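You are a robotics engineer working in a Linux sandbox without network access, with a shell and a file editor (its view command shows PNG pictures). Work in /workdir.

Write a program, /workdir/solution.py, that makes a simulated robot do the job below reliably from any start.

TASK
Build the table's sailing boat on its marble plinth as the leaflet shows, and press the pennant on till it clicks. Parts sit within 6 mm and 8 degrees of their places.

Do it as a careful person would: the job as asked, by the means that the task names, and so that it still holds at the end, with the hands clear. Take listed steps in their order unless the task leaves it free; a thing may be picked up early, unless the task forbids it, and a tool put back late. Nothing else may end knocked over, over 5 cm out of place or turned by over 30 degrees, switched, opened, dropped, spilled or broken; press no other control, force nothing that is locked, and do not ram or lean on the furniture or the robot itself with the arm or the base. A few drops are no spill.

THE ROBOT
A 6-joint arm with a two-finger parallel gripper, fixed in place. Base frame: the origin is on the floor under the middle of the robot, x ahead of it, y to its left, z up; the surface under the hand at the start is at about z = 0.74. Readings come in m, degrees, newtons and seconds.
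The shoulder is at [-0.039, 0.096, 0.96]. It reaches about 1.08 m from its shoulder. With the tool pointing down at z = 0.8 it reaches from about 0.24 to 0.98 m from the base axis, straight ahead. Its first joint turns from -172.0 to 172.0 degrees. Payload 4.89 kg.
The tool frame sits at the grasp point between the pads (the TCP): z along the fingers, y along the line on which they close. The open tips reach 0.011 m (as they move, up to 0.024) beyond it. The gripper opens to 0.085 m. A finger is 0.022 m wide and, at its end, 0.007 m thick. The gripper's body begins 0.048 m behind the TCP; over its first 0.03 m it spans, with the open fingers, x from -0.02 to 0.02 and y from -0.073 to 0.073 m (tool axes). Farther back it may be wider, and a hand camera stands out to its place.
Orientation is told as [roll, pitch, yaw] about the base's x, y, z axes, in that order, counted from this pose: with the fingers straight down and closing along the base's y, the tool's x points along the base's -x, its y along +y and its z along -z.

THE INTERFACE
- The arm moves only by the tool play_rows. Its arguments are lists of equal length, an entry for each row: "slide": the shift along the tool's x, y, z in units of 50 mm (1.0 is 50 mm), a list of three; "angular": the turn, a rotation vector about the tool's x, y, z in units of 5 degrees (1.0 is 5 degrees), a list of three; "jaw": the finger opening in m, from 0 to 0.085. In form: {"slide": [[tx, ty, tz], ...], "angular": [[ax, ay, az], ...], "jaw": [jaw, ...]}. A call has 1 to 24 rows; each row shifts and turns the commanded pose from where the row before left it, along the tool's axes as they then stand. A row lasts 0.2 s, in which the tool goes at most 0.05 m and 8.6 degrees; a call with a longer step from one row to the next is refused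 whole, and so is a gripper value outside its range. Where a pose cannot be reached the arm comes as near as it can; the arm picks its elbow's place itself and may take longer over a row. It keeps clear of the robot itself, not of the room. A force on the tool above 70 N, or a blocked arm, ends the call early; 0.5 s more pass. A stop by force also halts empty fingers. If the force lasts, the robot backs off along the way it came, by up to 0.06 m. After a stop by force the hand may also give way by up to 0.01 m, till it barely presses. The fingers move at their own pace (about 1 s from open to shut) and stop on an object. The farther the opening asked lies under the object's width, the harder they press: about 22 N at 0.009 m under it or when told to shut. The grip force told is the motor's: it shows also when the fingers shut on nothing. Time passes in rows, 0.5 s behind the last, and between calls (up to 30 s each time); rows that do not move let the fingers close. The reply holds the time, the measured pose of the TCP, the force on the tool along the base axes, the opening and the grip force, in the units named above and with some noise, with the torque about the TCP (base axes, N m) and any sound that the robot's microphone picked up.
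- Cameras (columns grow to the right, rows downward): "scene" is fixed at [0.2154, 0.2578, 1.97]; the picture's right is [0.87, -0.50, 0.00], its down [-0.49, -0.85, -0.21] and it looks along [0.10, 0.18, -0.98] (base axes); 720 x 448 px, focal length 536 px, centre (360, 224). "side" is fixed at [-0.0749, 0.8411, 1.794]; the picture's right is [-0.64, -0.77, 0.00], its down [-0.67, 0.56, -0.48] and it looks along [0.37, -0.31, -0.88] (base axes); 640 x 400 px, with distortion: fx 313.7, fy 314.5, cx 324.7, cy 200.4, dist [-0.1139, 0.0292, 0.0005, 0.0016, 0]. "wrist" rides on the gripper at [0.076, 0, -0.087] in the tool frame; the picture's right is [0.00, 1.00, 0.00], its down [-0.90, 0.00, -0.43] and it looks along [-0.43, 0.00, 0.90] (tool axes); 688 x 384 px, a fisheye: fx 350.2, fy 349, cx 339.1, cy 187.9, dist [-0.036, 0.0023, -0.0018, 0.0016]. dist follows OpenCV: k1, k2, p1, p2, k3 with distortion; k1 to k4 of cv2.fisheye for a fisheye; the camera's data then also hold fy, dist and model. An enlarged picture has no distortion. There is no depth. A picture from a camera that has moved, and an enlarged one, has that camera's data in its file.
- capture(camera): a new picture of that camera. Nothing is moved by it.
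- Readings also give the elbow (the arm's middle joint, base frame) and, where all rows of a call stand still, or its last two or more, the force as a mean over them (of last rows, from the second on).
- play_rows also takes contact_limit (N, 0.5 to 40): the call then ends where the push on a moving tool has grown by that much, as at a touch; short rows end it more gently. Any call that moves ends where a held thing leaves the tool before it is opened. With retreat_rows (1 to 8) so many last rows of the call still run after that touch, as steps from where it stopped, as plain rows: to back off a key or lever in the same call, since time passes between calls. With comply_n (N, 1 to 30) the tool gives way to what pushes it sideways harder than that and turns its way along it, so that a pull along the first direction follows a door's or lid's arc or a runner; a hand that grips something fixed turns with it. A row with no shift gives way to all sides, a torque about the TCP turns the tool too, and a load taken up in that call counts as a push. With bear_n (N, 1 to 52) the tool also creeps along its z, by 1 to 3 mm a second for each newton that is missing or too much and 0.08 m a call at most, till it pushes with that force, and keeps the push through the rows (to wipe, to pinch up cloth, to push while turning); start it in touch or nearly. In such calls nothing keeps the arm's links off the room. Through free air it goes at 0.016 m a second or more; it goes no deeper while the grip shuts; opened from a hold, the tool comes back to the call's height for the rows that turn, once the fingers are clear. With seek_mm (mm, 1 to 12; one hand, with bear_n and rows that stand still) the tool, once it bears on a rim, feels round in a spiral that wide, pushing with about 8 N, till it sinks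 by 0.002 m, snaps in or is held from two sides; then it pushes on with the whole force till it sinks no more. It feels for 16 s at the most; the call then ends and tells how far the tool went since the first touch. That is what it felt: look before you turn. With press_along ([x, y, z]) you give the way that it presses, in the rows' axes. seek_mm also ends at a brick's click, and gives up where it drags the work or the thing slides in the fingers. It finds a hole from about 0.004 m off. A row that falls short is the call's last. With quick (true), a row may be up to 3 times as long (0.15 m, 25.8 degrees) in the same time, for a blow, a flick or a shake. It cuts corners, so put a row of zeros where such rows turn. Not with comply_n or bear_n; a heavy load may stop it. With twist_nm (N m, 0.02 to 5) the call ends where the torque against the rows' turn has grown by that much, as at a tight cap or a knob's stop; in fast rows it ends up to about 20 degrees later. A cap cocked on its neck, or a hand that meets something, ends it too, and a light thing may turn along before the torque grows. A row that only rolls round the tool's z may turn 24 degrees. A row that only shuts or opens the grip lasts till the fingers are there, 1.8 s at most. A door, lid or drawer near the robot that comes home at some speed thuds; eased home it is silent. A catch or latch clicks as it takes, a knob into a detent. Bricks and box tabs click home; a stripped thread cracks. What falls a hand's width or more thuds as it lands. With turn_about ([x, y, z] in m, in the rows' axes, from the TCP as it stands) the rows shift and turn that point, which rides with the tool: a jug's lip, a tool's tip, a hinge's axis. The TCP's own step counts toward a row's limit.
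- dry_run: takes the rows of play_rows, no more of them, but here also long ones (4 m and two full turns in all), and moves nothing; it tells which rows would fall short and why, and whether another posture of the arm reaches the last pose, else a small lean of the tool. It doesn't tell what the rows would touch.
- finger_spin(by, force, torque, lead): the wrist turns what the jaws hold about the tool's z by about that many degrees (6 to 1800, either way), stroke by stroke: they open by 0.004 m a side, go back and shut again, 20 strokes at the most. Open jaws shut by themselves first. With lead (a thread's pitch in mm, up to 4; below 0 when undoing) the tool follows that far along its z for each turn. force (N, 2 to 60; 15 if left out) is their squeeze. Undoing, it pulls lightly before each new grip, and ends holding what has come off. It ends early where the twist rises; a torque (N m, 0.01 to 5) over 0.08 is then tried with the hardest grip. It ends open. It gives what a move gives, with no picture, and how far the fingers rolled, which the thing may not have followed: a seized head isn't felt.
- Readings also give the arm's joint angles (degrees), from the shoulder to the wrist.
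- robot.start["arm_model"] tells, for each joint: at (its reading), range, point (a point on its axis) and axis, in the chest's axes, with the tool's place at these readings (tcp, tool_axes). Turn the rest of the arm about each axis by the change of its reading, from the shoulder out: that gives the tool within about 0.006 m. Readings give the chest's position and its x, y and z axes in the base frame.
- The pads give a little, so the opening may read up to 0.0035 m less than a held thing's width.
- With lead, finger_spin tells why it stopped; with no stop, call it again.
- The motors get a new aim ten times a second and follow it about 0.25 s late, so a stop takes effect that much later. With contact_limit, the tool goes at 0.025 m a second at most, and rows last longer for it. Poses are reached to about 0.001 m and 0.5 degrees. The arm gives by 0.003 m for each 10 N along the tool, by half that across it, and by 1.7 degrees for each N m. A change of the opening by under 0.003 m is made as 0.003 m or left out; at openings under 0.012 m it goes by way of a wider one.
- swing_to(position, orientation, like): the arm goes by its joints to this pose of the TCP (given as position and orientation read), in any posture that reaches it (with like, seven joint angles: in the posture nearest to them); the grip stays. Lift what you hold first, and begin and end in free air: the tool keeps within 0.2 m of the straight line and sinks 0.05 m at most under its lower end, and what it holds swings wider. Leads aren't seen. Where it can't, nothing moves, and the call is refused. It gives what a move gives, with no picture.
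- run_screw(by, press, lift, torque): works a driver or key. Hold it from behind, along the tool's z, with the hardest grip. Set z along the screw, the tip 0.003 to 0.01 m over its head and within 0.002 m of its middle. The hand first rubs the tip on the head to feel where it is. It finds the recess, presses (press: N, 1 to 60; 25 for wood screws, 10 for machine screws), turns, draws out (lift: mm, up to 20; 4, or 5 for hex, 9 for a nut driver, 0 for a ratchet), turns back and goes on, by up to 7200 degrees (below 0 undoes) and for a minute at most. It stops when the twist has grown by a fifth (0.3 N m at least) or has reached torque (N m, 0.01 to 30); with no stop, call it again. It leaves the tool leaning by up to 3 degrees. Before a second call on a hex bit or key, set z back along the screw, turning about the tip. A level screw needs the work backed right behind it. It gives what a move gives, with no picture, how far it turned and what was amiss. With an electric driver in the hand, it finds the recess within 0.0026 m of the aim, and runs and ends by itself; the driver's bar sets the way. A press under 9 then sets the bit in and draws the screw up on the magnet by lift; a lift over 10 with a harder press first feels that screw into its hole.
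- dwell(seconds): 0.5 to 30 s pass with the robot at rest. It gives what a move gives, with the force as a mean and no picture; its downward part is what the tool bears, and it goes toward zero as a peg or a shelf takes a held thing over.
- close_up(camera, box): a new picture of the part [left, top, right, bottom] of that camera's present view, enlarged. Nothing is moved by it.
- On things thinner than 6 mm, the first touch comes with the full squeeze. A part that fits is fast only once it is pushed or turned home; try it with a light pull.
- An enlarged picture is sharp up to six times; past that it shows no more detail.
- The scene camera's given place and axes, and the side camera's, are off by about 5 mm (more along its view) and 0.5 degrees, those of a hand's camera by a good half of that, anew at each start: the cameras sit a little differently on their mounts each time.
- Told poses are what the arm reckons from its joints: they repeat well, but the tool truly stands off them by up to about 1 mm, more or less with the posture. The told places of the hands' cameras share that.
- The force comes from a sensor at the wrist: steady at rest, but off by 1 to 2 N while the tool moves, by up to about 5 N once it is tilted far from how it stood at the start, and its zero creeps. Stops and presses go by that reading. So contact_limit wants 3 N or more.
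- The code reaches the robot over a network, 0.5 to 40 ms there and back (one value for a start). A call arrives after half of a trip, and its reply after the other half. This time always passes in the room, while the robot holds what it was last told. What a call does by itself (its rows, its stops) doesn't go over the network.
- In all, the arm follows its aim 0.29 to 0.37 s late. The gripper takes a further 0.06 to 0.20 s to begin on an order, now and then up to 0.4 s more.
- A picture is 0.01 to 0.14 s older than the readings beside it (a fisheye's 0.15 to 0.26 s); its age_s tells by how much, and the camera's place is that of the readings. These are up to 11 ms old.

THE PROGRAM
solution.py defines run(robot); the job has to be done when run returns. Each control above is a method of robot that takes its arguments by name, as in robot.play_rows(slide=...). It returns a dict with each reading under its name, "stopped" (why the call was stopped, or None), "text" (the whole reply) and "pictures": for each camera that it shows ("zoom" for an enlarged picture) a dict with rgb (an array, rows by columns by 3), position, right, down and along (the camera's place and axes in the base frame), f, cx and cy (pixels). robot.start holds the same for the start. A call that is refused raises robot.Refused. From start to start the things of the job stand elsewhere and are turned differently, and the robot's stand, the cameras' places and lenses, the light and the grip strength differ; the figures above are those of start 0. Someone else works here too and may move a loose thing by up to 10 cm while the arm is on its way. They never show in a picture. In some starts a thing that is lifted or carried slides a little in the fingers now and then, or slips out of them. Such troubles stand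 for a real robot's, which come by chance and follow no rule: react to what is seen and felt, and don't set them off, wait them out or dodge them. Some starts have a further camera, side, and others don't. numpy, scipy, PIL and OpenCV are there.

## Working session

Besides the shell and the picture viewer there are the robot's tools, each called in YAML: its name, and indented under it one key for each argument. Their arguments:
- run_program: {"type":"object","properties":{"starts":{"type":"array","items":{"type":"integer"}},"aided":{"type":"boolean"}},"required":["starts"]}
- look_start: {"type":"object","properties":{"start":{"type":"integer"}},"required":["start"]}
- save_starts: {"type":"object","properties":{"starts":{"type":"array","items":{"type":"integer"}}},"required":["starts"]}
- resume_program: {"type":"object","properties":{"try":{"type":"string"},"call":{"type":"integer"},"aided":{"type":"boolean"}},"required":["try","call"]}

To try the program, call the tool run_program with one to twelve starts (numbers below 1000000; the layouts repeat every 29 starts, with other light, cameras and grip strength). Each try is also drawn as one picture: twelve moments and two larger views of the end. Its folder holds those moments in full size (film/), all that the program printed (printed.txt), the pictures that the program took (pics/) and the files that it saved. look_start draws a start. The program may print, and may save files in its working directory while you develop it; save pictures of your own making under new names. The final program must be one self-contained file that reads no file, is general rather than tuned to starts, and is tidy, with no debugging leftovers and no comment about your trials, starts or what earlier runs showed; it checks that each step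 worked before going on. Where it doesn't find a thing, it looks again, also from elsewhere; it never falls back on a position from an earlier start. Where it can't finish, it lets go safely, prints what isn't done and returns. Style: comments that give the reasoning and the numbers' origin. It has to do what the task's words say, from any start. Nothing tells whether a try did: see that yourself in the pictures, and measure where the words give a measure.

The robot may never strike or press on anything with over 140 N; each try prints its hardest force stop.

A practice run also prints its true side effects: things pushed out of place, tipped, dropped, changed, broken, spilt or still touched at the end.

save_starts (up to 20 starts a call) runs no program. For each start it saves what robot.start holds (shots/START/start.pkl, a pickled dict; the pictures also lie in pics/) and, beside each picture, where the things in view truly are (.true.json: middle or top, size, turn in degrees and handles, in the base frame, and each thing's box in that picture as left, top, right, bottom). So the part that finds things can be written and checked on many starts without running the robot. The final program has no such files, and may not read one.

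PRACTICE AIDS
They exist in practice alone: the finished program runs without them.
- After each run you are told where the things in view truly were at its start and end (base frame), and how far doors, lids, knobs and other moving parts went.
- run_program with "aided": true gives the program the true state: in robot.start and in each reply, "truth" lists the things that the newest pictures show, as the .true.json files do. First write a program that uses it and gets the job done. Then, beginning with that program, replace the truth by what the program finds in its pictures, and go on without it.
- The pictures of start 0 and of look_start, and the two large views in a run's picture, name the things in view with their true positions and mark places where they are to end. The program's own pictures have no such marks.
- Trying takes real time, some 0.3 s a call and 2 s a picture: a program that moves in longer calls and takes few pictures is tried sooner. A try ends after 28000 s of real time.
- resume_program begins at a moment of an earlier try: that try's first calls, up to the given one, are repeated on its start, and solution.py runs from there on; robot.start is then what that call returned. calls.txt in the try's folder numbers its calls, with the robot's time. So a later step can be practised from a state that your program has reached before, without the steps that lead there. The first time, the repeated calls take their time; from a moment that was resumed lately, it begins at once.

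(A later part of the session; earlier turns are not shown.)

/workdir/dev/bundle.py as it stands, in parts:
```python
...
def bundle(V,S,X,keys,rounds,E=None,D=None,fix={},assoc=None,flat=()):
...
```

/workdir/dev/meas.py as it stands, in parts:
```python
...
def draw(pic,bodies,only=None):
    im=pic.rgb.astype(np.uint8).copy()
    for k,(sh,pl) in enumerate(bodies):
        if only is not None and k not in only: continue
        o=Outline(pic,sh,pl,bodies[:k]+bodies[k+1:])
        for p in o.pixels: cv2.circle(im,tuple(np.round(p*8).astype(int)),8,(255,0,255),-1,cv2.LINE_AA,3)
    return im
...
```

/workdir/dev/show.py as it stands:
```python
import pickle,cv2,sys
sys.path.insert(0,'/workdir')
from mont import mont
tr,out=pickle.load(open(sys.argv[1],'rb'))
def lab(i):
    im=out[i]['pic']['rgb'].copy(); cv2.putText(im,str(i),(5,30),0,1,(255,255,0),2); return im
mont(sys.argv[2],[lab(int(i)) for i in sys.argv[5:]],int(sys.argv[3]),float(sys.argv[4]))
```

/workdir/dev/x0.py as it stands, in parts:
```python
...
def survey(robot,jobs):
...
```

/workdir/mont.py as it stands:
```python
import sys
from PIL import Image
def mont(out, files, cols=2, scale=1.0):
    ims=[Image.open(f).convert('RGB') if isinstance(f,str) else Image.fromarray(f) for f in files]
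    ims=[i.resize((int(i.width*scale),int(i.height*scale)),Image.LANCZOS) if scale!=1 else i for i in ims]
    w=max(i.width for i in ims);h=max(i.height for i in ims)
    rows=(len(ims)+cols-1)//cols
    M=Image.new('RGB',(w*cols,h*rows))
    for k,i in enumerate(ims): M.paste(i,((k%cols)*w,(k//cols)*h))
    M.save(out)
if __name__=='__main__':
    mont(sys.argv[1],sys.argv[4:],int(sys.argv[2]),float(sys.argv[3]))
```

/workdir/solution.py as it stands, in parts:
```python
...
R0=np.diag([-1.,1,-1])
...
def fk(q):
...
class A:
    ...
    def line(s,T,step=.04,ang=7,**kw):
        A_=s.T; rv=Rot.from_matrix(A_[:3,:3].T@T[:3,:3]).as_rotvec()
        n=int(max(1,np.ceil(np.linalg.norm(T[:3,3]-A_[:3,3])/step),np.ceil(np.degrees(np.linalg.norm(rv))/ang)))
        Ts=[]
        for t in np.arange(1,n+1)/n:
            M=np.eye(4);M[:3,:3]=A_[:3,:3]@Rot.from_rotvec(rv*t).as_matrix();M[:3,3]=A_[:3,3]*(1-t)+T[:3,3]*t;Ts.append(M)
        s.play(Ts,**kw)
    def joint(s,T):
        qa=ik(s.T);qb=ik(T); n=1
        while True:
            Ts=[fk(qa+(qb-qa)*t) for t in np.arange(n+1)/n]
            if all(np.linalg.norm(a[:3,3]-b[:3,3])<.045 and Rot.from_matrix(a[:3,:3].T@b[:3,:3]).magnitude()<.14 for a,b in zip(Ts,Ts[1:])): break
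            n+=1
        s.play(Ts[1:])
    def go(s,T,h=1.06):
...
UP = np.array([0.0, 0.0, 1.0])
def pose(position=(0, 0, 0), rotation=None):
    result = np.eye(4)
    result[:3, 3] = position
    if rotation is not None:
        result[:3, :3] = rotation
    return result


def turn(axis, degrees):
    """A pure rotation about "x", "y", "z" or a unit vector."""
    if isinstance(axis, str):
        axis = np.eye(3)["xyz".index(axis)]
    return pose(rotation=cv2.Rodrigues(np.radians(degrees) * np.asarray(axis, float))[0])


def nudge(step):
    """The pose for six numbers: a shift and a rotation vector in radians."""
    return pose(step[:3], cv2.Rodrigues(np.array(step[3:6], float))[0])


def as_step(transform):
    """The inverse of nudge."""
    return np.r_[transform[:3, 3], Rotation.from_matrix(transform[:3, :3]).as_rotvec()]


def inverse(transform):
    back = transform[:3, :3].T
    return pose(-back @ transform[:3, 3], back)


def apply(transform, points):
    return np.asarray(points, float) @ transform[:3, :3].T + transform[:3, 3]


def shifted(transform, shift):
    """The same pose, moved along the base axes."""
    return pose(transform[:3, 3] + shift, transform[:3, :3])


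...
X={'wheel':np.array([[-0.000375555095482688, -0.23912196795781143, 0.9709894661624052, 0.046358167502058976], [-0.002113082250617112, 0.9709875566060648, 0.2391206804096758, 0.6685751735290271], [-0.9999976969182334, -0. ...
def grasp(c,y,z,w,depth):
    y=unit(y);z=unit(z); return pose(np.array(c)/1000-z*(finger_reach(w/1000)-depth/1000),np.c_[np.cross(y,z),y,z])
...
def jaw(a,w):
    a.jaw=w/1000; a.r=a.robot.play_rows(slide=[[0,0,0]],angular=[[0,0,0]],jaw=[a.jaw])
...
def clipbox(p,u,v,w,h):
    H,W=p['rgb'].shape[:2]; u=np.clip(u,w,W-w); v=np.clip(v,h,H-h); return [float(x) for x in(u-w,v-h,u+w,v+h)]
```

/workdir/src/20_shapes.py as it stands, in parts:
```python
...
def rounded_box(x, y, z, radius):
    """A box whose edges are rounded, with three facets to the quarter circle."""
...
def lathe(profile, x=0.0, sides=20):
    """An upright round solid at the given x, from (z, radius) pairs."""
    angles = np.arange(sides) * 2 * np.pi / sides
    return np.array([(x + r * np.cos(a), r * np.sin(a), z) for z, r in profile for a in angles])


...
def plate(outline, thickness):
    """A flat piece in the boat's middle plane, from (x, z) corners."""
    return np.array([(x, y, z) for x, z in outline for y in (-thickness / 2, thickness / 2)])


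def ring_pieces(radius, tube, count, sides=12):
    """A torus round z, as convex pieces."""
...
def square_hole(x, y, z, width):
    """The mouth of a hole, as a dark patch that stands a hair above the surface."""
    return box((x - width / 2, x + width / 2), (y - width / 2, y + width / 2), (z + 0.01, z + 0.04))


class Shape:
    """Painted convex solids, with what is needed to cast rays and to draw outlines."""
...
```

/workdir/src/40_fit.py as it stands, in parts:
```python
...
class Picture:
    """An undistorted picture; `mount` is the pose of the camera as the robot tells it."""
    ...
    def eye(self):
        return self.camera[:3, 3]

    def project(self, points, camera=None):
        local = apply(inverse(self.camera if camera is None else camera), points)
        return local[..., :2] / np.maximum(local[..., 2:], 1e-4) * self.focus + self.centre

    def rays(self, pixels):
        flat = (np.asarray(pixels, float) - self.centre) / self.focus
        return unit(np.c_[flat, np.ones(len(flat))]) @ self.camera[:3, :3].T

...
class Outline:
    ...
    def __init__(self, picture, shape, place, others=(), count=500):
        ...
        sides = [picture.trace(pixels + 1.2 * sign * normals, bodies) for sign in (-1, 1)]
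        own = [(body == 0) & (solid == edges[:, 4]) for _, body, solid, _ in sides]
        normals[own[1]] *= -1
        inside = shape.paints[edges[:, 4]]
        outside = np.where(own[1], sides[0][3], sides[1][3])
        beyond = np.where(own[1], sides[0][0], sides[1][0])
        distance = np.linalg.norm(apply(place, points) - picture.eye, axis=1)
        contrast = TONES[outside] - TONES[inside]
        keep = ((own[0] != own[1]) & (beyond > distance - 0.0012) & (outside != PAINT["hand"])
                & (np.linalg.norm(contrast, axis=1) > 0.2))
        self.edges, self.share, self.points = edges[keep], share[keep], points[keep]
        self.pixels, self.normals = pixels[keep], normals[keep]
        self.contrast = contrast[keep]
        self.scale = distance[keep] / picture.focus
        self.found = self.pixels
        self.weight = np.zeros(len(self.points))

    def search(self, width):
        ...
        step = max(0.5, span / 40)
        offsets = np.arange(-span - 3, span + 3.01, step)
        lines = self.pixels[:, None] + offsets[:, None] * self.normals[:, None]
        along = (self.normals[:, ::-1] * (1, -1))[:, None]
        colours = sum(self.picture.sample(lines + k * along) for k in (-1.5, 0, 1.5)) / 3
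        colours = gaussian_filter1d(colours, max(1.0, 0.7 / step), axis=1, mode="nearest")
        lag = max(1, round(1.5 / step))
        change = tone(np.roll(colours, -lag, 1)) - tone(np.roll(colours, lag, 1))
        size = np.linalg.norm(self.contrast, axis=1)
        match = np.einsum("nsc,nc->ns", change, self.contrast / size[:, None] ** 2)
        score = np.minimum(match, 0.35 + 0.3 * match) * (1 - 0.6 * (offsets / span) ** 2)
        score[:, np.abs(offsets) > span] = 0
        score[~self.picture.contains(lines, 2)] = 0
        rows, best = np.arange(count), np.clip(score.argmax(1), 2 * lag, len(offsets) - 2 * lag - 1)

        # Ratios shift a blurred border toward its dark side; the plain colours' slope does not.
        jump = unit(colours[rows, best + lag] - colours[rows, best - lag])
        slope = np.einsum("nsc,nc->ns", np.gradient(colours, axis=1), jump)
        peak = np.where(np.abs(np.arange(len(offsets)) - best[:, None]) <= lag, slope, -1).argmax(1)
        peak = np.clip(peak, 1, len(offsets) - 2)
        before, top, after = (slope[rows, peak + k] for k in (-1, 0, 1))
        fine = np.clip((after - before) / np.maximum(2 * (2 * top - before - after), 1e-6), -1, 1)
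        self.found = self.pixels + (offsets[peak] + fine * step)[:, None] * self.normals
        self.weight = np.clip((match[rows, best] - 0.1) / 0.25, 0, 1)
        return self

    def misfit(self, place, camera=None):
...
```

```bash
cd /workdir; grep -v '^$' runs/006_start0/printed.txt | cut -c1-190 | head -75; python3 dev/show.py runs/006_start0/exp.pkl v/a.png 2 1 0 1
```

```text
[ 43.84715897  28.1836483  115.1935145  233.3771628  108.84715897
  90.        ]
[-0.   0.2 -0.4  1.7  5.2  1.7]
zero row [-0.1  0.1 -0.4  0.   5.2  1.7]
corr [ 0.5 -0.1  0.3 -0.  -3.5  1.7]
corr [-0.  -0.1 -0.1 -0.  -3.5  1.7]
corr [-0.1 -0.2 -0.2 -5.2  3.5 -7. ]
hull [ 59.  50.  72. 122.  90. -67.] [ 37.  26. 112. 137.  90.  82.]
  settle 2 [0.00036 0.08069]
at [0.333, 0.7163, 0.7819] [0.5, 0.0, 125.9] [0.1, 0.5, 0.2] 0.0784 0.1 None {}
shut [0.3333, 0.7168, 0.7819] [0.4, 0.0, 125.9] [-0.2, -0.2, 0.0] 0.0575 21.8 None {}
lifted [0.3332, 0.7164, 0.8216] [0.5, 0.0, 125.9] [0.3, -0.4, -1.7] 0.0575 21.7 None {}
  settle 2 [0.00036 0.20423]
hover [0.4205, 0.4354, 0.8341] [-0.1, -0.1, -44.9] [0.3, -0.1, -1.6] 0.0575 21.7 None {}
STOP stopped in row 4: the force on the tool changed by as much as was asked; the commanded pose now lies on the row's line, as far along as the tool got
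down [0.4205, 0.4354, 0.8282] [-0.2, 0.0, -44.9] [0.5, 0.0, -1.5] 0.0575 21.6 stopped in row 4: the force on the tool changed by as much as was asked; the commanded pose now lies on the row'
  height 0.016012071324341015
free [0.4203, 0.4349, 0.878] [-0.1, -0.1, -44.9] [0.1, -0.3, -0.1] 0.072 0.1 None {}
[{'name': 'boat hull', 'centre': [0.427, 0.429, 0.817], 'size': [0.32, 0.058, 0.062], 'yaw': -45.0, 'tilt': 0, 'foot_top_z': [0.786, 0.848]}]
cabin [  -7.   47.   82.  129.   90. -168.] [ 36.  23. 111. 133.  90. -99.]
  settle 2 [3.1000e-04 3.3341e-01]
at [0.7863, 0.0456, 0.7648] [-0.1, -0.2, 160.5] [0.4, 0.2, -0.1] 0.0559 0.0 None {}
shut [0.7863, 0.0456, 0.7647] [-0.1, -0.2, 160.5] [0.4, 0.1, -0.1] 0.0361 21.6 None {}
lifted [0.7854, 0.0448, 0.7947] [-0.1, -0.1, 161.1] [0.1, -0.2, -0.1] 0.0361 22.3 None {}
  settle 2 [0.00073 0.35682]
hover [0.4232, 0.4331, 0.8568] [-0.2, 0.0, 135.2] [2.9, -1.0, 16.7] 0.0361 21.5 None {}
STOP stopped in row 3: the force on the tool changed by as much as was asked; the commanded pose now lies on the row's line, as far along as the tool got
down [0.4219, 0.4332, 0.8543] [-0.1, 0.0, 135.1] [1.2, 0.2, 2.4] 0.0361 21.5 stopped in row 3: the force on the tool changed by as much as was asked; the commanded pose now lies on the row's
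  height 0.01342617553841241
free [0.4206, 0.4334, 0.9044] [0.3, 0.2, 135.1] [0.8, -0.2, 0.1] 0.0499 0.1 None {}
[{'name': 'blue cabin', 'centre': [0.423, 0.433, 0.842], 'size': [0.078, 0.036, 0.02], 'yaw': -45.0, 'tilt': 0, 'foot_top_z': [0.832, 0.852]}]
buoy [ 83.  58.  59. 117.  90. 145.] [ 28.  23. 111. 134.  90.  74.]
  settle 2 [0.00022 0.14098]
at [0.0234, 0.8205, 0.7638] [-0.1, 0.2, -62.2] [0.4, 0.0, 0.3] 0.0559 0.1 None {}
shut [0.0235, 0.8207, 0.7641] [-0.1, 0.2, -62.2] [0.1, 0.2, 0.5] 0.0361 21.8 None {}
lifted [0.0233, 0.8209, 0.7941] [-0.1, 0.3, -62.2] [0.1, -0.2, -0.2] 0.0361 22.1 None {}
  settle 2 [3.0000e-04 4.1679e-01]
hover [0.4768, 0.3782, 0.8592] [-0.4, -0.2, -45.1] [0.1, -0.1, 0.3] 0.0361 21.7 None {}
STOP stopped in row 4: the force on the tool changed by as much as was asked; the commanded pose now lies on the row's line, as far along as the tool got
down [0.4773, 0.3781, 0.856] [-0.4, -0.2, -45.1] [0.3, -0.1, 0.8] 0.0361 22.3 stopped in row 4: the force on the tool changed by as much as was asked; the commanded pose now lies on the row'
  height 0.01668592223796328
free [0.477, 0.378, 0.9057] [-0.5, 0.3, -45.1] [0.1, -0.4, -0.1] 0.0499 0.0 None {}
[{'name': 'red lifebuoy', 'centre': [0.477, 0.378, 0.837], 'size': [0.036, 0.036, 0.011], 'yaw': -45.0, 'tilt': 0, 'foot_top_z': [0.832, 0.843]}]
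wheel [65. 51. 75. 95. 57. 41.] [ 61.  34.  98. 117. 133. 112.]
  settle 2 [0.00027 0.12152]
at [0.0814, 0.6773, 0.7656] [-0.2, 45.1, 13.8] [-0.3, 4.1, 1.6] 0.0531 0.1 None {}
shut [0.0814, 0.6773, 0.7651] [-0.2, 45.1, 13.8] [-0.4, 4.3, 1.7] 0.032 21.9 None {}
lifted [0.0812, 0.6768, 0.8154] [-0.2, 45.0, 13.8] [-0.4, 3.7, 1.0] 0.032 21.6 None {}
  settle 2 [0.00636 2.01794]
hover [0.3651, 0.4925, 0.8843] [0.7, -43.1, -45.1] [-5.1, -0.4, 58.5] 0.032 21.8 None {}
STOP stopped in row 3: the force on the tool changed by as much as was asked; the commanded pose now lies on the row's line, as far along as the tool got
down [0.3656, 0.4951, 0.8837] [0.9, -41.8, -45.0] [-2.5, -1.2, 5.7] 0.032 21.6 stopped in row 3: the force on the tool changed by as much as was asked; the commanded pose now lies on the row
  height 0.03132527305147936
free [0.3418, 0.5169, 0.919] [0.8, -42.4, -44.8] [0.3, -3.0, 0.4] 0.0465 0.0 None {}
[{'name': 'steering wheel', 'centre': [0.452, 0.572, 0.77], 'size': [0.016, 0.032, 0.062], 'yaw': -43.0, 'tilt': 89, 'foot_top_z': [0.753, 0.787]}]
rudder [ 16.  44. 112. 188.  78. -18.] [50. 59. 49. 53. 86.  3.]
  settle 2 [0.00035 0.26832]
at [0.6516, 0.3574, 0.7653] [-0.2, -34.6, 37.0] [1.2, -2.0, 0.2] 0.0623 0.0 None {}
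shut [0.6517, 0.3572, 0.7652] [0.0, -34.6, 36.9] [0.8, -1.5, 3.4] 0.0421 21.5 None {}
lifted [0.651, 0.3568, 0.8149] [0.1, -34.5, 37.3] [1.2, -2.1, 0.0] 0.0421 21.9 None {}
STOP stopped in row 6: the force on the tool passed its limit at 80 N (the readings are from after the stop); the commanded pose is now the measured one
STOP stopped in row 3: the force on the tool passed its limit at 92 N (the readings are from after the stop); the commanded pose is now the measured one
STOP stopped in row 3: the force on the tool passed its limit at 80 N (the readings are from after the stop); the commanded pose is now the measured one
STOP stopped in row 3: the force on the tool passed its limit at 108 N (the readings are from after the stop); the commanded pose is now the measured one
  settle 2 [ 0.07888 10.31136]
hover [0.3351, 0.5634, 0.9413] [11.9, 48.0, 54.5] [-0.6, 1.6, 9.6] 0.0423 22.0 stopped in row 3: the force on the tool passed its limit at 108 N (the readings are from after the stop); the c
STOP stopped in row 2: the force on the tool changed by as much as was asked; the commanded pose now lies on the row's line, as far along as the tool got
down [0.3344, 0.5629, 0.942] [11.0, 48.3, 53.9] [-0.9, 1.7, 5.7] 0.0423 21.4 stopped in row 2: the force on the tool changed by as much as was asked; the commanded pose now lies on the row's
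  height 0.1022711341374154
free [0.3645, 0.5868, 0.974] [11.0, 48.7, 54.0] [-1.4, 3.3, 1.1] 0.0559 0.2 None {}
[{'name': 'boat rudder', 'centre': [0.348, 0.54, 0.761], 'size': [0.054, 0.012, 0.043], 'yaw': 34.0, 'tilt': 180, 'foot_top_z': [0.74, 0.783]}]
mizzen [ 42.  14. 120. 135.  66. -88.] [ 35.  14. 112. 128.  65. -85.]
  settle 2 [0.0007 0.371 ]
at [0.2677, 0.5017, 0.879] [-0.6, -23.9, 130.8] [0.5, 1.2, 1.0] 0.0313 0.1 None {}
shut [0.2675, 0.5016, 0.879] [-0.4, -23.9, 130.8] [-0.4, 0.8, 1.8] 0.0108 21.6 None {}
```

View /workdir/v/a.png

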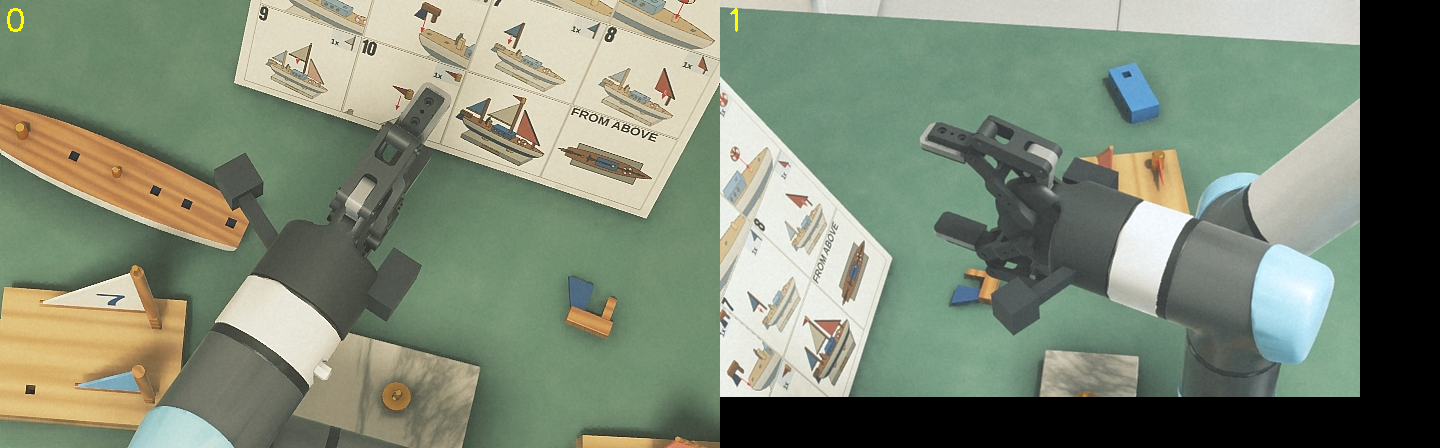

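```bash
cd /workdir; cp solution.py dev/exp1.py; python3 - <<'E'
s=open('solution.py').read()
s+='''
def run(robot):
    a=A(robot); out=[]; dn=(0,0,-1)
    a.joint(pose([.42,.42,1.0],R0)@turn('z',-30)); a.r=robot.dwell(seconds=1)
    C=a.T.copy(); T0=C.copy()
    def mv(tag,d,n=1,rot=(0,0,0),**kw):
        nonlocal C
        a.r=robot.play_rows(slide=[[x/50/n for x in d]]*n,angular=[[x/5/n for x in rot]]*n,jaw=[.085]*n,**kw)
        for k in range(n): C=C@nudge([*(np.array(d)/1000/n),*np.radians(np.array(rot)/n)])
        e=as_step(inverse(C)@a.T); print(tag,d,rot,a.r['time'],np.round(e[:3]*1e3,1),np.round(np.degrees(e[3:]),1))
    for k in range(3): mv('zero',(0,0,0))
    for k in range(2): a.r=robot.dwell(seconds=2); print('dwell',np.round(as_step(inverse(C)@a.T)*1e3,1))
    for d in (.1,.1,.3,.3,-.3,-.3,1,-1,2,-2): mv('x',(d,0,0))
    for d in (.3,.3,-.3,-.3,1,-1): mv('y',(0,d,0))
    for k in range(5): mv('z',(0,0,2))
    for k in range(3): mv('zcl',(0,0,6),3,contact_limit=5)
    for k in range(3): mv('zcl',(0,0,6),12,contact_limit=5)
    for k in range(2): mv('up',(0,0,-23),4)
    for d in (.2,.2,-.2,-.2,1,-1): mv('rot',(0,0,0),1,(0,d,0))
    for name,G,w,look in (('hull',grasp((-10,0,-6),(0,1,0),dn,58,16),58,(0,0,-.046)),('cabin',grasp((-23,0,10),(0,1,0),dn,36,7),36,(-.023,0,0)),('pennant',grasp((0,0,11),(0,-1,0),dn,15,8),15,(0,0,0))):
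        T=X[name]@G
        jaw(a,min(85,w+20)); a.go(T@pose([0,0,-.03]),1.08); a.line(T,step=.01); jaw(a,0); a.line(shifted(T,UP*.04),step=.008)
        up=shifted(T,UP*.3); up[:2,3]*=.8; a.line(shifted(T,UP*.2)); a.line(up); a.joint(fk([60,-10,95,85,90,0])); a.joint(fk([88,-10,110,210,90,90])); a.r=robot.dwell(seconds=1)
        p=robot.start['pictures']['side']; d=apply(a.T@inverse(G),look)-p['position']; u=p['cx']+p['f']*(d@p['right'])/(d@p['along']); v=p['cy']+p['f']*(d@p['down'])/(d@p['along'])
        k={'hull':2.2,'cabin':.9,'pennant':.9}[name]
        out.append(dict(name=name,T=a.T,G=G,pic=robot.close_up(camera='side',box=clipbox(p,u,v,60*k,38*k))['pictures']['zoom']))
        a.joint(fk([60,-10,95,85,90,0])); a.joint(up); a.line(shifted(T,UP*.2));a.line(shifted(T,UP*.02)); a.line(shifted(T,UP*.001),step=.003,contact_limit=4); jaw(a,min(85,w+14)); a.line(shifted(T,UP*.1))
    pickle.dump((None,out),open('exp.pkl','wb'))
'''
open('solution.py','w').write(s)
E
```

```text
(no output)
```

run_program:
  starts: [0]

```text
start 0: the program ran to its end; ended at 176 s after 102 calls; force stops 0; side effects: none; picture: runs/007_start0/film.png
truly, at the start (base frame, m): boat hull middle [0.327, 0.724, 0.771], turned 126.0 degrees; blue cabin middle [0.787, 0.045, 0.75], turned -19.0 degrees; red lifebuoy middle [0.023, 0.821, 0.745], turned -62.0 degrees; steering wheel middle [0.055, 0.67, 0.748], turned 14.0 degrees; boat rudder middle [0.67, 0.378, 0.746], turned -53.0 degrees; blue mizzen sail middle [0.242, 0.52, 0.816], turned -34.0 degrees; orange jib sail middle [0.656, 0.205, 0.83], turned -33.0 degrees; white main sail middle [0.265, 0.589, 0.846], turned -34.0 degrees; red pennant middle [0.647, 0.128, 0.781], turned -33.0 degrees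; sail block middle [0.238, 0.565, 0.755], turned -34.0 degrees; marble plinth middle [0.428, 0.428, 0.763], turned -45.0 degrees
truly, at the end (base frame, m): boat hull middle [0.327, 0.724, 0.771], turned 126.0 degrees; blue cabin middle [0.786, 0.045, 0.75], turned -19.0 degrees; red lifebuoy middle [0.023, 0.821, 0.745], turned -62.0 degrees; steering wheel middle [0.055, 0.67, 0.748], turned 14.0 degrees; boat rudder middle [0.67, 0.378, 0.746], turned -53.0 degrees; blue mizzen sail middle [0.242, 0.52, 0.816], turned -34.0 degrees; orange jib sail middle [0.656, 0.205, 0.83], turned -33.0 degrees; white main sail middle [0.265, 0.589, 0.846], turned -34.0 degrees; red pennant middle [0.644, 0.122, 0.781], turned -14.0 degrees; fittings block middle [0.63, 0.18, 0.76], turned -33.0 degrees; marble plinth middle [0.428, 0.428, 0.763], turned -45.0 degrees
zero (0, 0, 0) (0, 0, 0) 4.0 [0. 0. 0.] [0. 0. 0.]
zero (0, 0, 0) (0, 0, 0) 4.8 [0. 0. 0.] [0. 0. 0.]
zero (0, 0, 0) (0, 0, 0) 5.6 [0. 0. 0.] [0. 0. 0.]
dwell [0. 0. 0. 0. 0. 0.]
dwell [0. 0. 0. 0. 0. 0.]
x (0.1, 0, 0) (0, 0, 0) 11.5 [-0.1  0.   0. ] [0. 0. 0.]
x (0.1, 0, 0) (0, 0, 0) 12.3 [-0.2  0.   0. ] [0. 0. 0.]
x (0.3, 0, 0) (0, 0, 0) 13.2 [ 0.2 -0.6  0.2] [0. 0. 0.]
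x (0.3, 0, 0) (0, 0, 0) 14.0 [-0.1 -0.6  0.1] [0. 0. 0.]
x (-0.3, 0, 0) (0, 0, 0) 14.8 [ 0.2 -0.6  0.1] [0. 0. 0.]
x (-0.3, 0, 0) (0, 0, 0) 15.7 [ 0.5 -0.6  0.1] [0. 0. 0.]
x (1, 0, 0) (0, 0, 0) 16.5 [-0.5 -0.6  0.1] [0. 0. 0.]
x (-1, 0, 0) (0, 0, 0) 17.3 [ 0.5 -0.6  0.1] [0. 0. 0.]
x (2, 0, 0) (0, 0, 0) 18.2 [-0.1 -0.1 -0. ] [0. 0. 0.]
x (-2, 0, 0) (0, 0, 0) 19.0 [ 0.3 -0.8  0.1] [-0.   0.1 -0. ]
y (0, 0.3, 0) (0, 0, 0) 19.8 [-0.5 -0.4 -0.1] [0. 0. 0.]
y (0, 0.3, 0) (0, 0, 0) 20.7 [ 0.3  0.  -0.1] [0. 0. 0.]
y (0, -0.3, 0) (0, 0, 0) 21.5 [-0.5 -0.5 -0.1] [0. 0. 0.]
y (0, -0.3, 0) (0, 0, 0) 22.3 [-0.6 -0.1  0. ] [0. 0. 0.]
y (0, 1, 0) (0, 0, 0) 23.2 [ 0.1 -0.3 -0. ] [0. 0. 0.]
y (0, -1, 0) (0, 0, 0) 24.0 [-0.4 -0.  -0.1] [0. 0. 0.]
z (0, 0, 2) (0, 0, 0) 24.9 [ 0.3 -0.5 -0.1] [-0.   0.1 -0. ]
z (0, 0, 2) (0, 0, 0) 25.7 [-0.  -0.7 -0.2] [0. 0. 0.]
z (0, 0, 2) (0, 0, 0) 26.5 [-0.  -0.5 -0.1] [-0.   0.1 -0. ]
z (0, 0, 2) (0, 0, 0) 27.4 [-0.3 -0.2 -0.1] [-0.   0.1 -0. ]
z (0, 0, 2) (0, 0, 0) 28.2 [-0.4 -0.4  0.2] [0. 0. 0.]
zcl (0, 0, 6) (0, 0, 0) 29.4 [-0.5 -0.2  0. ] [-0.   0.1 -0. ]
zcl (0, 0, 6) (0, 0, 0) 30.7 [-0.3 -0.4  0.4] [-0.   0.1 -0. ]
zcl (0, 0, 6) (0, 0, 0) 31.9 [-0.2 -0.2  0.5] [-0.   0.1 -0. ]
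zcl (0, 0, 6) (0, 0, 0) 34.9 [-0.4 -0.4  0.3] [0. 0. 0.]
zcl (0, 0, 6) (0, 0, 0) 38.0 [-0.4 -0.6 -0.6] [-0.   0.1 -0. ]
zcl (0, 0, 6) (0, 0, 0) 41.0 [-0.4 -0.3 -0.2] [-0.   0.1 -0. ]
up (0, 0, -23) (0, 0, 0) 42.4 [-0.2 -0.1 -0.5] [0. 0. 0.]
up (0, 0, -23) (0, 0, 0) 43.9 [-0.1 -0.2 -0.2] [0. 0. 0.]
rot (0, 0, 0) (0, 0.2, 0) 44.7 [-0.1 -0.3 -0. ] [-0.  -0.2 -0. ]
rot (0, 0, 0) (0, 0.2, 0) 45.5 [-0.  -0.3 -0. ] [-0.2  0.4 -0. ]
rot (0, 0, 0) (0, -0.2, 0) 46.4 [-0.2 -0.2 -0. ] [-0.2  0.5 -0. ]
rot (0, 0, 0) (0, -0.2, 0) 47.2 [-0.2 -0.2 -0.1] [-0.  0. -0.]
rot (0, 0, 0) (0, 1, 0) 48.0 [-0.  -0.1 -0.2] [ 0.   0.1 -0. ]
rot (0, 0, 0) (0, -1, 0) 48.9 [ 0.  -0.2 -0.2] [-0.   0.1 -0. ]
```

```bash
cd /workdir; python3 dev/show.py runs/007_start0/exp.pkl v/a.png 3 .9 0 1 2; python3 dev/show.py runs/006_start0/exp.pkl v/b.png 5 .45 4 10 16 22 28 34 40 46 52 53
```

```text
(no output)
```

View /workdir/v/a.png

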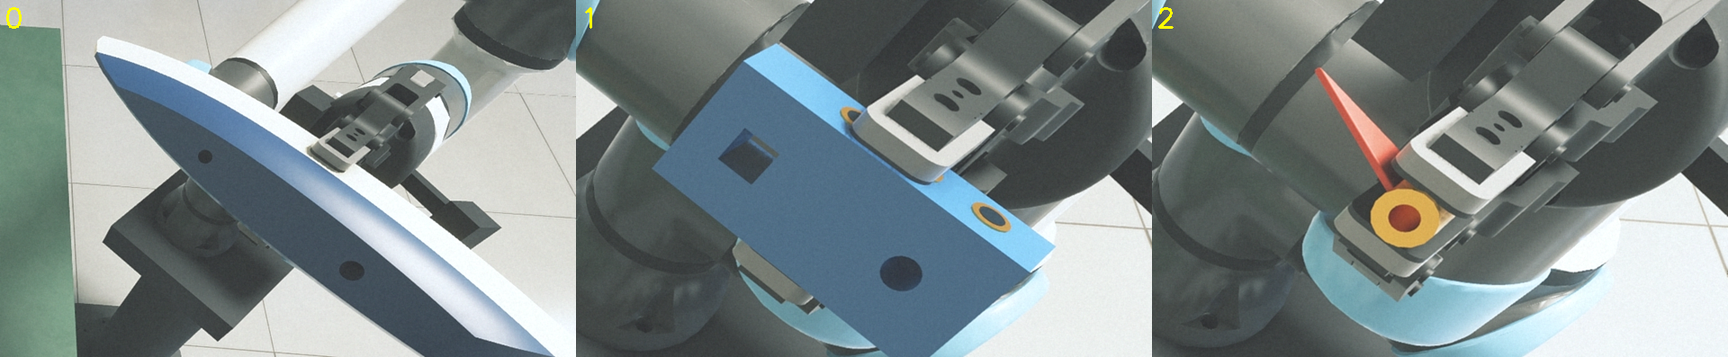

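View /workdir/v/b.png

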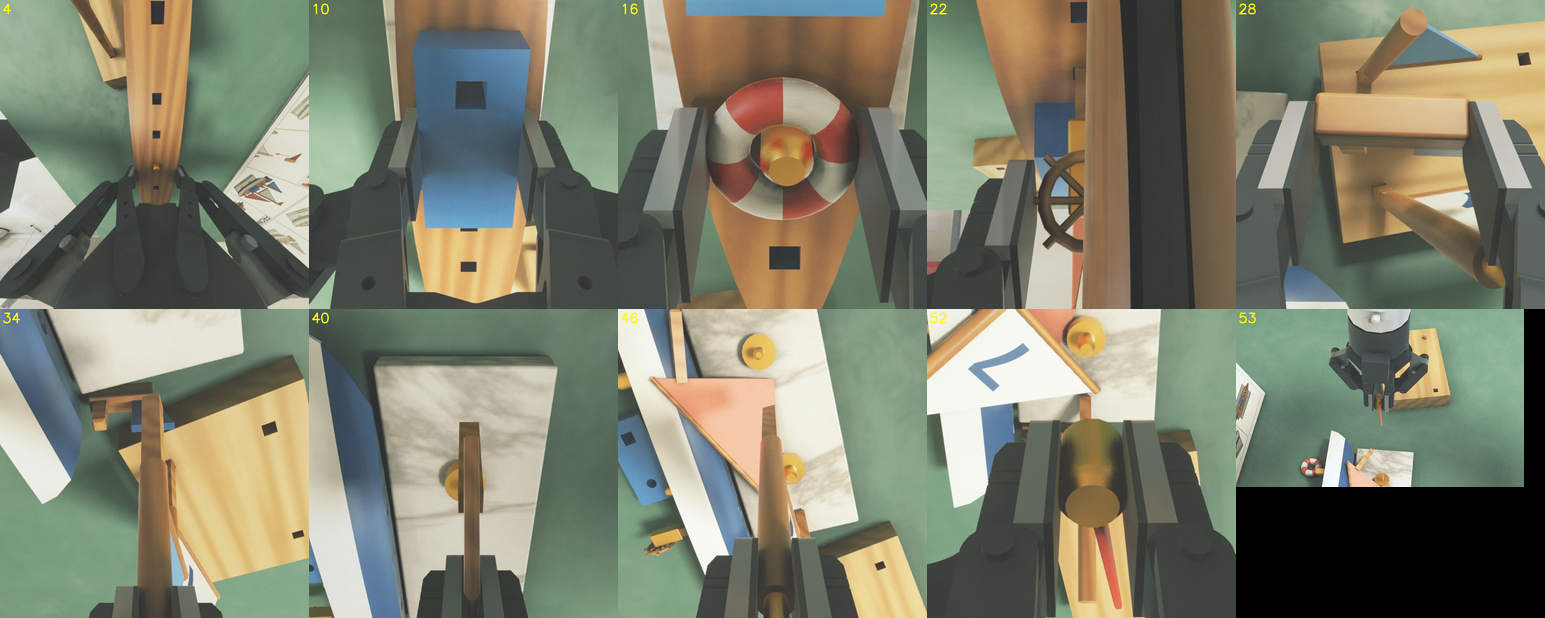

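```bash
cd /workdir
cd dev; cat > b3.py <<'E'
from bundle import *
P1,X,E,D=pickle.load(open('b2.pkl','rb'))
for k in P1: P[k]=dict(P1[k])
_,V=pickle.load(open('/workdir/runs/007_start0/exp.pkl','rb'))
from scipy.optimize import least_squares
def click(pic,place,px,z):
    r=pic.rays([px])[0]@place[:3,:3]; o=apply(inverse(place),pic.eye); return (o+r*(z-o[2])/r[2])*1e3
ims=[]
for v,z in zip(V,(-.046,0,0)):
    k=v['name']; pic=Picture(v['pic']); S=Shape(getattr(params,k)(P[k])); pl=v['T']@inverse(v['G'])
    # image-plane shift from the camera's error, by hand-matched points
    ims.append(draw(pic,[(S,pl)]))
    g=cv2.GaussianBlur(pic.rgb.mean(2),(0,0),1)
    for guess in dict(hull=[(228,174),(391,301)],cabin=[(192,173),(361,304)],pennant=[(281,241)])[k]:
        x,y=guess; r=18 if k=='hull' else 36; sub=g[y-r:y+r,x-r:x+r]; m=sub<(g[y,x]+np.median(sub[[0,-1]]))/2; n,l,st,c=cv2.connectedComponentsWithStats(m.astype(np.uint8)); j=l[r,r]
        ys,xs=np.nonzero(l==j); pts=np.array([click(pic,pl,(a+x-r,b+y-r),z) for a,b in zip(xs,ys)]); print(k,pts.mean(0).round(2),np.ptp(pts,axis=0).round(1))
mont('/workdir/v/a.png',ims[:2],2,1.3)
E
python3 b3.py
```

```text
hull [ 33.73  -4.51 -46.  ] [8.3 8.4 0. ]
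hull [-67.3   -3.76 -46.  ] [11.2 11.3  0. ]
cabin [-5.31 -4.89 -0.  ] [10.4 10.3  0. ]
cabin [-49.93  -3.73   0.  ] [8.6 8.9 0. ]
pennant [ 6.63  4.04 -0.  ] [6.6 6.1 0. ]
```

View /workdir/v/a.png

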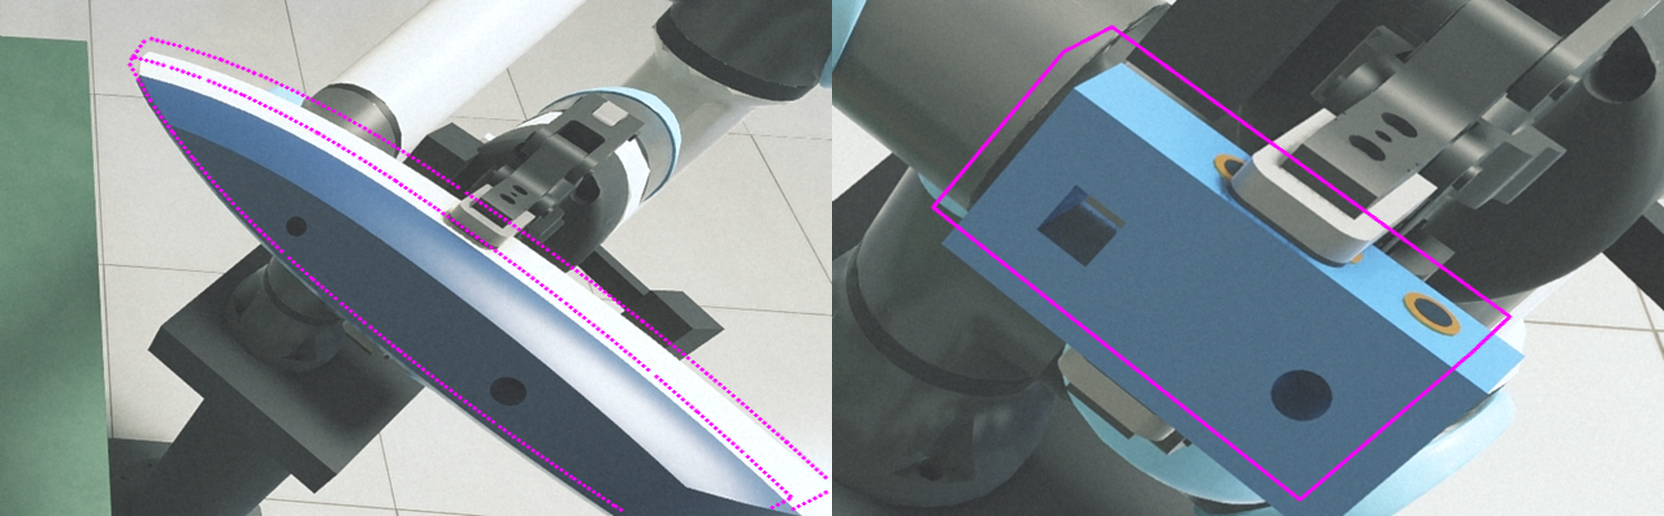

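```bash
cd /workdir/dev; cat >> b3.py <<'E'
v=V[1]; pic=Picture(v['pic']); pl=v['T']@inverse(v['G'])
px=(np.array([(1075,88),(943,243),(1488,393),(1124,63),(1524,355)])-[832,0]+.5)/1.3-.5
pts=np.array([(16,18,0),(16,-18,0),(-62,18,0),(16,18,20),(-62,18,20)])/1e3
r=least_squares(lambda s:np.r_[(pic.project(apply(pl,pts),pic.mount@nudge(s))-px).ravel(),s[:3]/.007,s[3:]/.008],np.zeros(6)); print(r.x*1e3,r.fun.round(1))
v=V[0]; pic=Picture(v['pic']); pl=v['T']@inverse(v['G']); pic.camera=pic.mount@nudge(r.x)
print(click(pic,pl,(228,174),-.046),click(pic,pl,(391,301),-.046),'bow',click(pic,pl,(148/1.3,51/1.3),0),'keel aft',click(pic,pl,(688/1.3,486/1.3),-.046), 'keel fore',click(pic,pl,(160/1.3,128/1.3),-.046),click(pic,pl,(139/1.3,76/1.3),-.026))
E
python3 b3.py | tail -3
```

```text
[-2.07446944 -4.62818097  2.39120582  6.00909139  2.16643298  0.89028787] [ 0.3  0.2  0.5 -0.4 -0.8  0.1 -0.7 -0.2  0.8  0.2 -0.3 -0.7  0.3  0.8
  0.3  0.1]
[ 39.0180958   -0.52804815 -46.        ] [-61.44606184  -0.3483457  -46.        ] bow [ 1.60215193e+02  1.35542407e+00 -5.55111512e-14] keel aft [-119.57622905   12.28875841  -46.        ] keel fore [114.76506558  -3.63689729 -46.        ] [145.89023777   0.36668491 -26.        ]
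```

```bash
cd /workdir
cat > src/25_parts.py <<'E'
# --------------------------------------------------------------------------- the kit
# All sizes were measured in close-ups of the hand's camera. A part's frame has x toward the bow
# and z up; its origin lies on the axis of its tenon or hole, at the level that it is seated on.

TABLE = 0.74
HOLE = 8.6                # square holes; the 8 mm tenons have chamfers of 0.9 mm
TENON = 22.0              # how deep a tenon goes in
DECK_HOLES = {"rudder": -145, "mizzen": -100, "wheel": -68, "main sail": 16, "jib": 112}
DECK_HALF_WIDTHS = (20.0, 22.6, 24.7, 26.45, 27.75, 28.6, 29.0, 29.05, 28.8, 28.2, 27.05, 25.2,
                    22.5, 18.95, 14.4, 8.8, 2.0)          # every 20 mm from stern to bow


def tenon(top):
    return np.vstack([box((-4, 4), (-4, 4), (top, 1.5 - TENON)),
                      box((-3.1, 3.1), (-3.1, 3.1), (-TENON,))]), "wood"


def plinth_solids():
    solids = [(rounded_box((-120, 120), (-50, 50), (0, 20), 1.5), "marble"),
              (box((-35, 35), (-50.4, -50), (3, 17)), "brass")]         # the name plate
    for x, radius in ((-50, 5.5), (50, 4.0)):       # the thick peg is the one toward the stern
        solids += [(lathe([(20, 13), (30, 13)], x), "brass"),
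                   (lathe([(30, radius), (43, radius), (46, radius - 1.85)], x), "brass")]
    return solids


def hull_solids():
    def waterline(z, length, width):
        return np.array([(x * length, side * half * width, z) for side in (-1, 1)
                         for x, half in zip(range(-160, 161, 20), DECK_HALF_WIDTHS)])
    lines = [waterline(0, 1, 1), waterline(-0.3, 1, 1), waterline(-26.4, 0.93, 0.94),
             waterline(-46, 0.75, 0.63)]
    solids = [(np.vstack(lines[k:k + 2]), paint) for k, paint in enumerate(("wood", "white", "navy"))]
    solids += [(square_hole(x, 0, 0, HOLE), "hole") for x in DECK_HOLES.values()]
    return solids + [(lathe([(0, 4), (8.5, 4), (12, 2.3)], -28), "brass"),      # the cabin's peg
                     (lathe([(0, 6), (12.5, 6), (16, 4)], 70), "brass")]        # the bollard


def wheel_solids():
    hub = np.array([-8.0, 0.0, 23.5])
    solids = [tenon(0), (rounded_box((-6, 6), (-6, 6), (0, 27.4), 0.9), "brass")]
    solids += [(piece[:, [2, 0, 1]] + hub, "wood") for piece in ring_pieces(12.55, 1.83, 16, 8)]
    for angle in np.arange(4) * np.pi / 4:
        spoke = 17 * np.array([0, np.cos(angle), np.sin(angle)])
        solids.append((rod(hub - spoke, hub + spoke, 1.13, 6), "wood"))
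    return solids


def mast_solids(foot, top, boom, tack, clew, head, paint):
    """A round mast on a square tenon, with a boom (x, z, radius) and a triangular sail."""
    boom_end, boom_z, boom_radius = boom
    return [tenon(foot), (lathe([(foot, 5.47), (top, 5.47)]), "wood"),
            (rod((-4.5, 0, boom_z), (boom_end, 0, boom_z), boom_radius), "wood"),
            (plate([(-5.2, tack), (clew, tack), (-5.2, head)], 2.5), paint)]


def block_solids(spare_x):
    return [(box((-85, 85), (-60, 60), (0, 30)), "pine"), (square_hole(spare_x, -35, 30, HOLE), "hole")]


SOLIDS = {
    "plinth": plinth_solids(),
    "hull": hull_solids(),
    "cabin": [(box((-62, 16), (-18, 18), (0, 20)), "blue"), (square_hole(0, 0, 20, 10.3), "hole")],
    "lifebuoy": [(piece + (0, 0, 5.3), "white" if k // 3 % 2 else "red")
                 for k, piece in enumerate(ring_pieces(12.75, 5.3, 24, 14))],
    "wheel": wheel_solids(),
    "rudder": [tenon(-0.4), (rounded_box((-34, 8), (-6, 6), (-0.4, 15), 1.4), "wood"),
               (plate([(-20, -0.4), (-34, -0.4), (-45.9, -28), (-20, -28)], 4.2), "navy")],
    "mizzen": mast_solids(22.8, 115.0, (-64.5, 34.0, 2.5), 37.3, -60.4, 110.3, "blue"),
    "jib": [tenon(23.7), (rod((19.9, 0, 25.7), (-83, 0, 138.5), 2.07), "wood"),
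            (plate([(18.1, 25.1), (-74.2, 25.1), (-83.2, 141.5)], 2.4), "orange")],
    "main sail": mast_solids(41.1, 165.0, (-99.9, 50.1, 2.9), 53.4, -96.6, 160.7, "white")
    + [(lathe([(165, 3.2), (176.3, 3.2), (178, 2.1)]), "brass")],
    "pennant": [(lathe([(0, 7.5), (18.7, 7.5), (22, 5.45)]), "brass"),
                (plate([(-7, 3.2), (-7, 19.6), (-41, 11.85)], 2.0), "red")],
    "sail block": block_solids(-60),
    "fittings block": block_solids(-71),
    "leaflet": [(np.array([(x, y, z) for x in (-210, 210) for y, z in ((-100, 0), (80, 266), (80, 0))],
                          float), "white")],
}
SHAPES = {name: Shape(solids) for name, solids in SOLIDS.items()}


E
python3 - <<'E'
s=open('src/40_fit.py').read()
s=s.replace('''        keep = ((own[0] != own[1]) & (beyond > distance - 0.0012) & (outside != PAINT["hand"])
                & (np.linalg.norm(contrast, axis=1) > 0.2))
''','''        # Wood before wood shows only by its shading, and only where there is a gap behind it.
        faint = np.linalg.norm(contrast, axis=1) < 0.2
        keep = ((own[0] != own[1]) & (outside != PAINT["hand"])
                & (beyond > distance + np.where(faint, 0.004, -0.0012)))
''').replace("        self.contrast = contrast[keep]\n","        self.contrast, self.faint = contrast[keep], faint[keep]\n")
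s=s.replace('''        size = np.linalg.norm(self.contrast, axis=1)
        match = np.einsum("nsc,nc->ns", change, self.contrast / size[:, None] ** 2)
''','''        size = np.maximum(np.linalg.norm(self.contrast, axis=1), 0.2)
        match = np.einsum("nsc,nc->ns", change, self.contrast / size[:, None] ** 2)
        match[self.faint] = np.linalg.norm(change[self.faint], axis=2) / 0.2
''').replace('''        self.weight = np.clip((match[rows, best] - 0.1) / 0.25, 0, 1)
''','''        self.weight = np.clip((match[rows, best] - 0.1) / 0.25, 0, 1)
        self.weight[self.faint] *= 0.4 if width <= 0.001 else 0.0
''')
open('src/40_fit.py','w').write(s)
E
cd dev; cat > b4.py <<'E'
from bundle import *
tr,V=pickle.load(open('/workdir/runs/004_start0/survey.pkl','rb'))
P1,X,E,D=pickle.load(open('b2.pkl','rb'))
for k in P1: P[k]=dict(P1[k])
params.block2=params.block; P['hull']['cx']=-28
P['mizzen'].update(br=2.5,bz=33.3)
S={}
m={'steering wheel':['wheel'],'boat rudder':['rudder'],'red lifebuoy':['buoy'],'blue cabin':['cabin'],'red pennant':['pennant','block2','jib'],'marble plinth':['plinth'],'boat hull':['hull'],'blue mizzen sail':['mizzen','block','main','hull'],'white main sail':['main','mizzen','block','hull'],'orange jib sail':['jib','block2','pennant']}
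fix=dict(hull=['dk','xs','H'],cabin=[],wheel=['p0'],rudder=['b0'],mizzen=['td','tw','h'],main=['td','tw','h'],jib=['td','tw','s0'])
pics,E,D=bundle(V,S,X,list(X),[(.001,1),(.001,1),(.001,1),(.0008,1),(.0005,1)],fix=fix,assoc=lambda v:m[v['name']],E=E,D=D)
pickle.dump((P,X,E,D),open('/workdir/dev/b4.pkl','wb'))
for k in X: S[k]=Shape(getattr(params,k)(P[k]))
for k,b in (('mizzen','block'),('main','block'),('jib','block2'),('pennant','block2')): print('rel',k,np.round(as_step(inverse(X[b])@X[k])*1e3,1))
B=[(S[k],X[k]) for k in S]
ims=[draw(pics[i],B) for i in (39,23,53)]
_,W=pickle.load(open('/workdir/runs/006_start0/exp.pkl','rb'))
print([t for w in W if 'truth' in w for t in w['truth'] if t['name']=='leaflet'][:1])
print('pennant in hand; sail block hole', apply(inverse(X['block']),(lambda p,r:p.eye+r*(0.7693-p.eye[2])/r[2])(pics[39],pics[39].rays([(381/.6,(933-824)/.6)])[0])))
mont('/workdir/v/a.png',ims,3,.8)
E
python3 b4.py | grep '^jib td\|^main td\|^mizzen td\|^rel\|leaflet\|hole\|^hull xs'
```

```text
hull xs=-160.00 xb=159.99? dk=0.30 zm=26.40 sm=0.94 xm=0.93 H=46.00 sb=0.64 xk=0.75 hw=8.54 h0=-145.04 h1=-100.05 h2=-68.04 h3=15.96 h4=111.92 cx=-28.04 cr=3.98 c0=8.42? c1=11.06? crt=2.21? bx=70.06 br=6.00 b0=12.34? b1=15.90? brt=3.97? w0=20.05 w1=22.60 w2=24.73 w3=26.45 w4=27.75 w5=28.60 w6=29.03 w7=29.07 w8=28.83 w9=28.22 w10=27.05 w11=25.18 w12=22.50 w13=18.97 w14=14.44 w15=8.80 w16=2.00
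jib td=22.00 tw=8.00 t=22.22? x0=20.54 z0=23.35 x1=-83.19 z1=136.91 r=2.07 ax=17.99 s0=23.63 cx=-74.30 hx=-83.34 hz=139.89 th=2.39
main td=22.00 tw=8.00 t=42.51? r=5.46 h=166.46 bz=51.51 bx=-99.92 br=2.94 s0=54.78 sx=-96.61 s1=162.08 th=2.51 pr=3.19 p0=177.77 p1=179.47 prt=2.08
mizzen td=22.00 tw=8.00 t=21.88? r=5.45 h=114.26 bz=33.22 bx=-63.89 br=2.89 s0=36.53 sx=-60.43 s1=109.54 th=2.48
rel mizzen [ 59.5 -35.   30.8   0.7 -22.2   0.4]
rel main [ 59.6  35.   28.6   0.6 -40.3   0.2]
rel jib [38.9 34.9 31.5  0.6  1.2 -0.5]
rel pennant [ 60.  -35.   30.   -0.5   2.2   0.5]
[{'name': 'leaflet', 'centre': [0.704, 0.646, 0.873], 'size': [0.42, 0.193, 0.265], 'yaw': -49.0, 'tilt': 0, 'foot_top_z': [0.74, 1.005]}]
pennant in hand; sail block hole [-0.0499154  -0.03475218  0.02999152]
```

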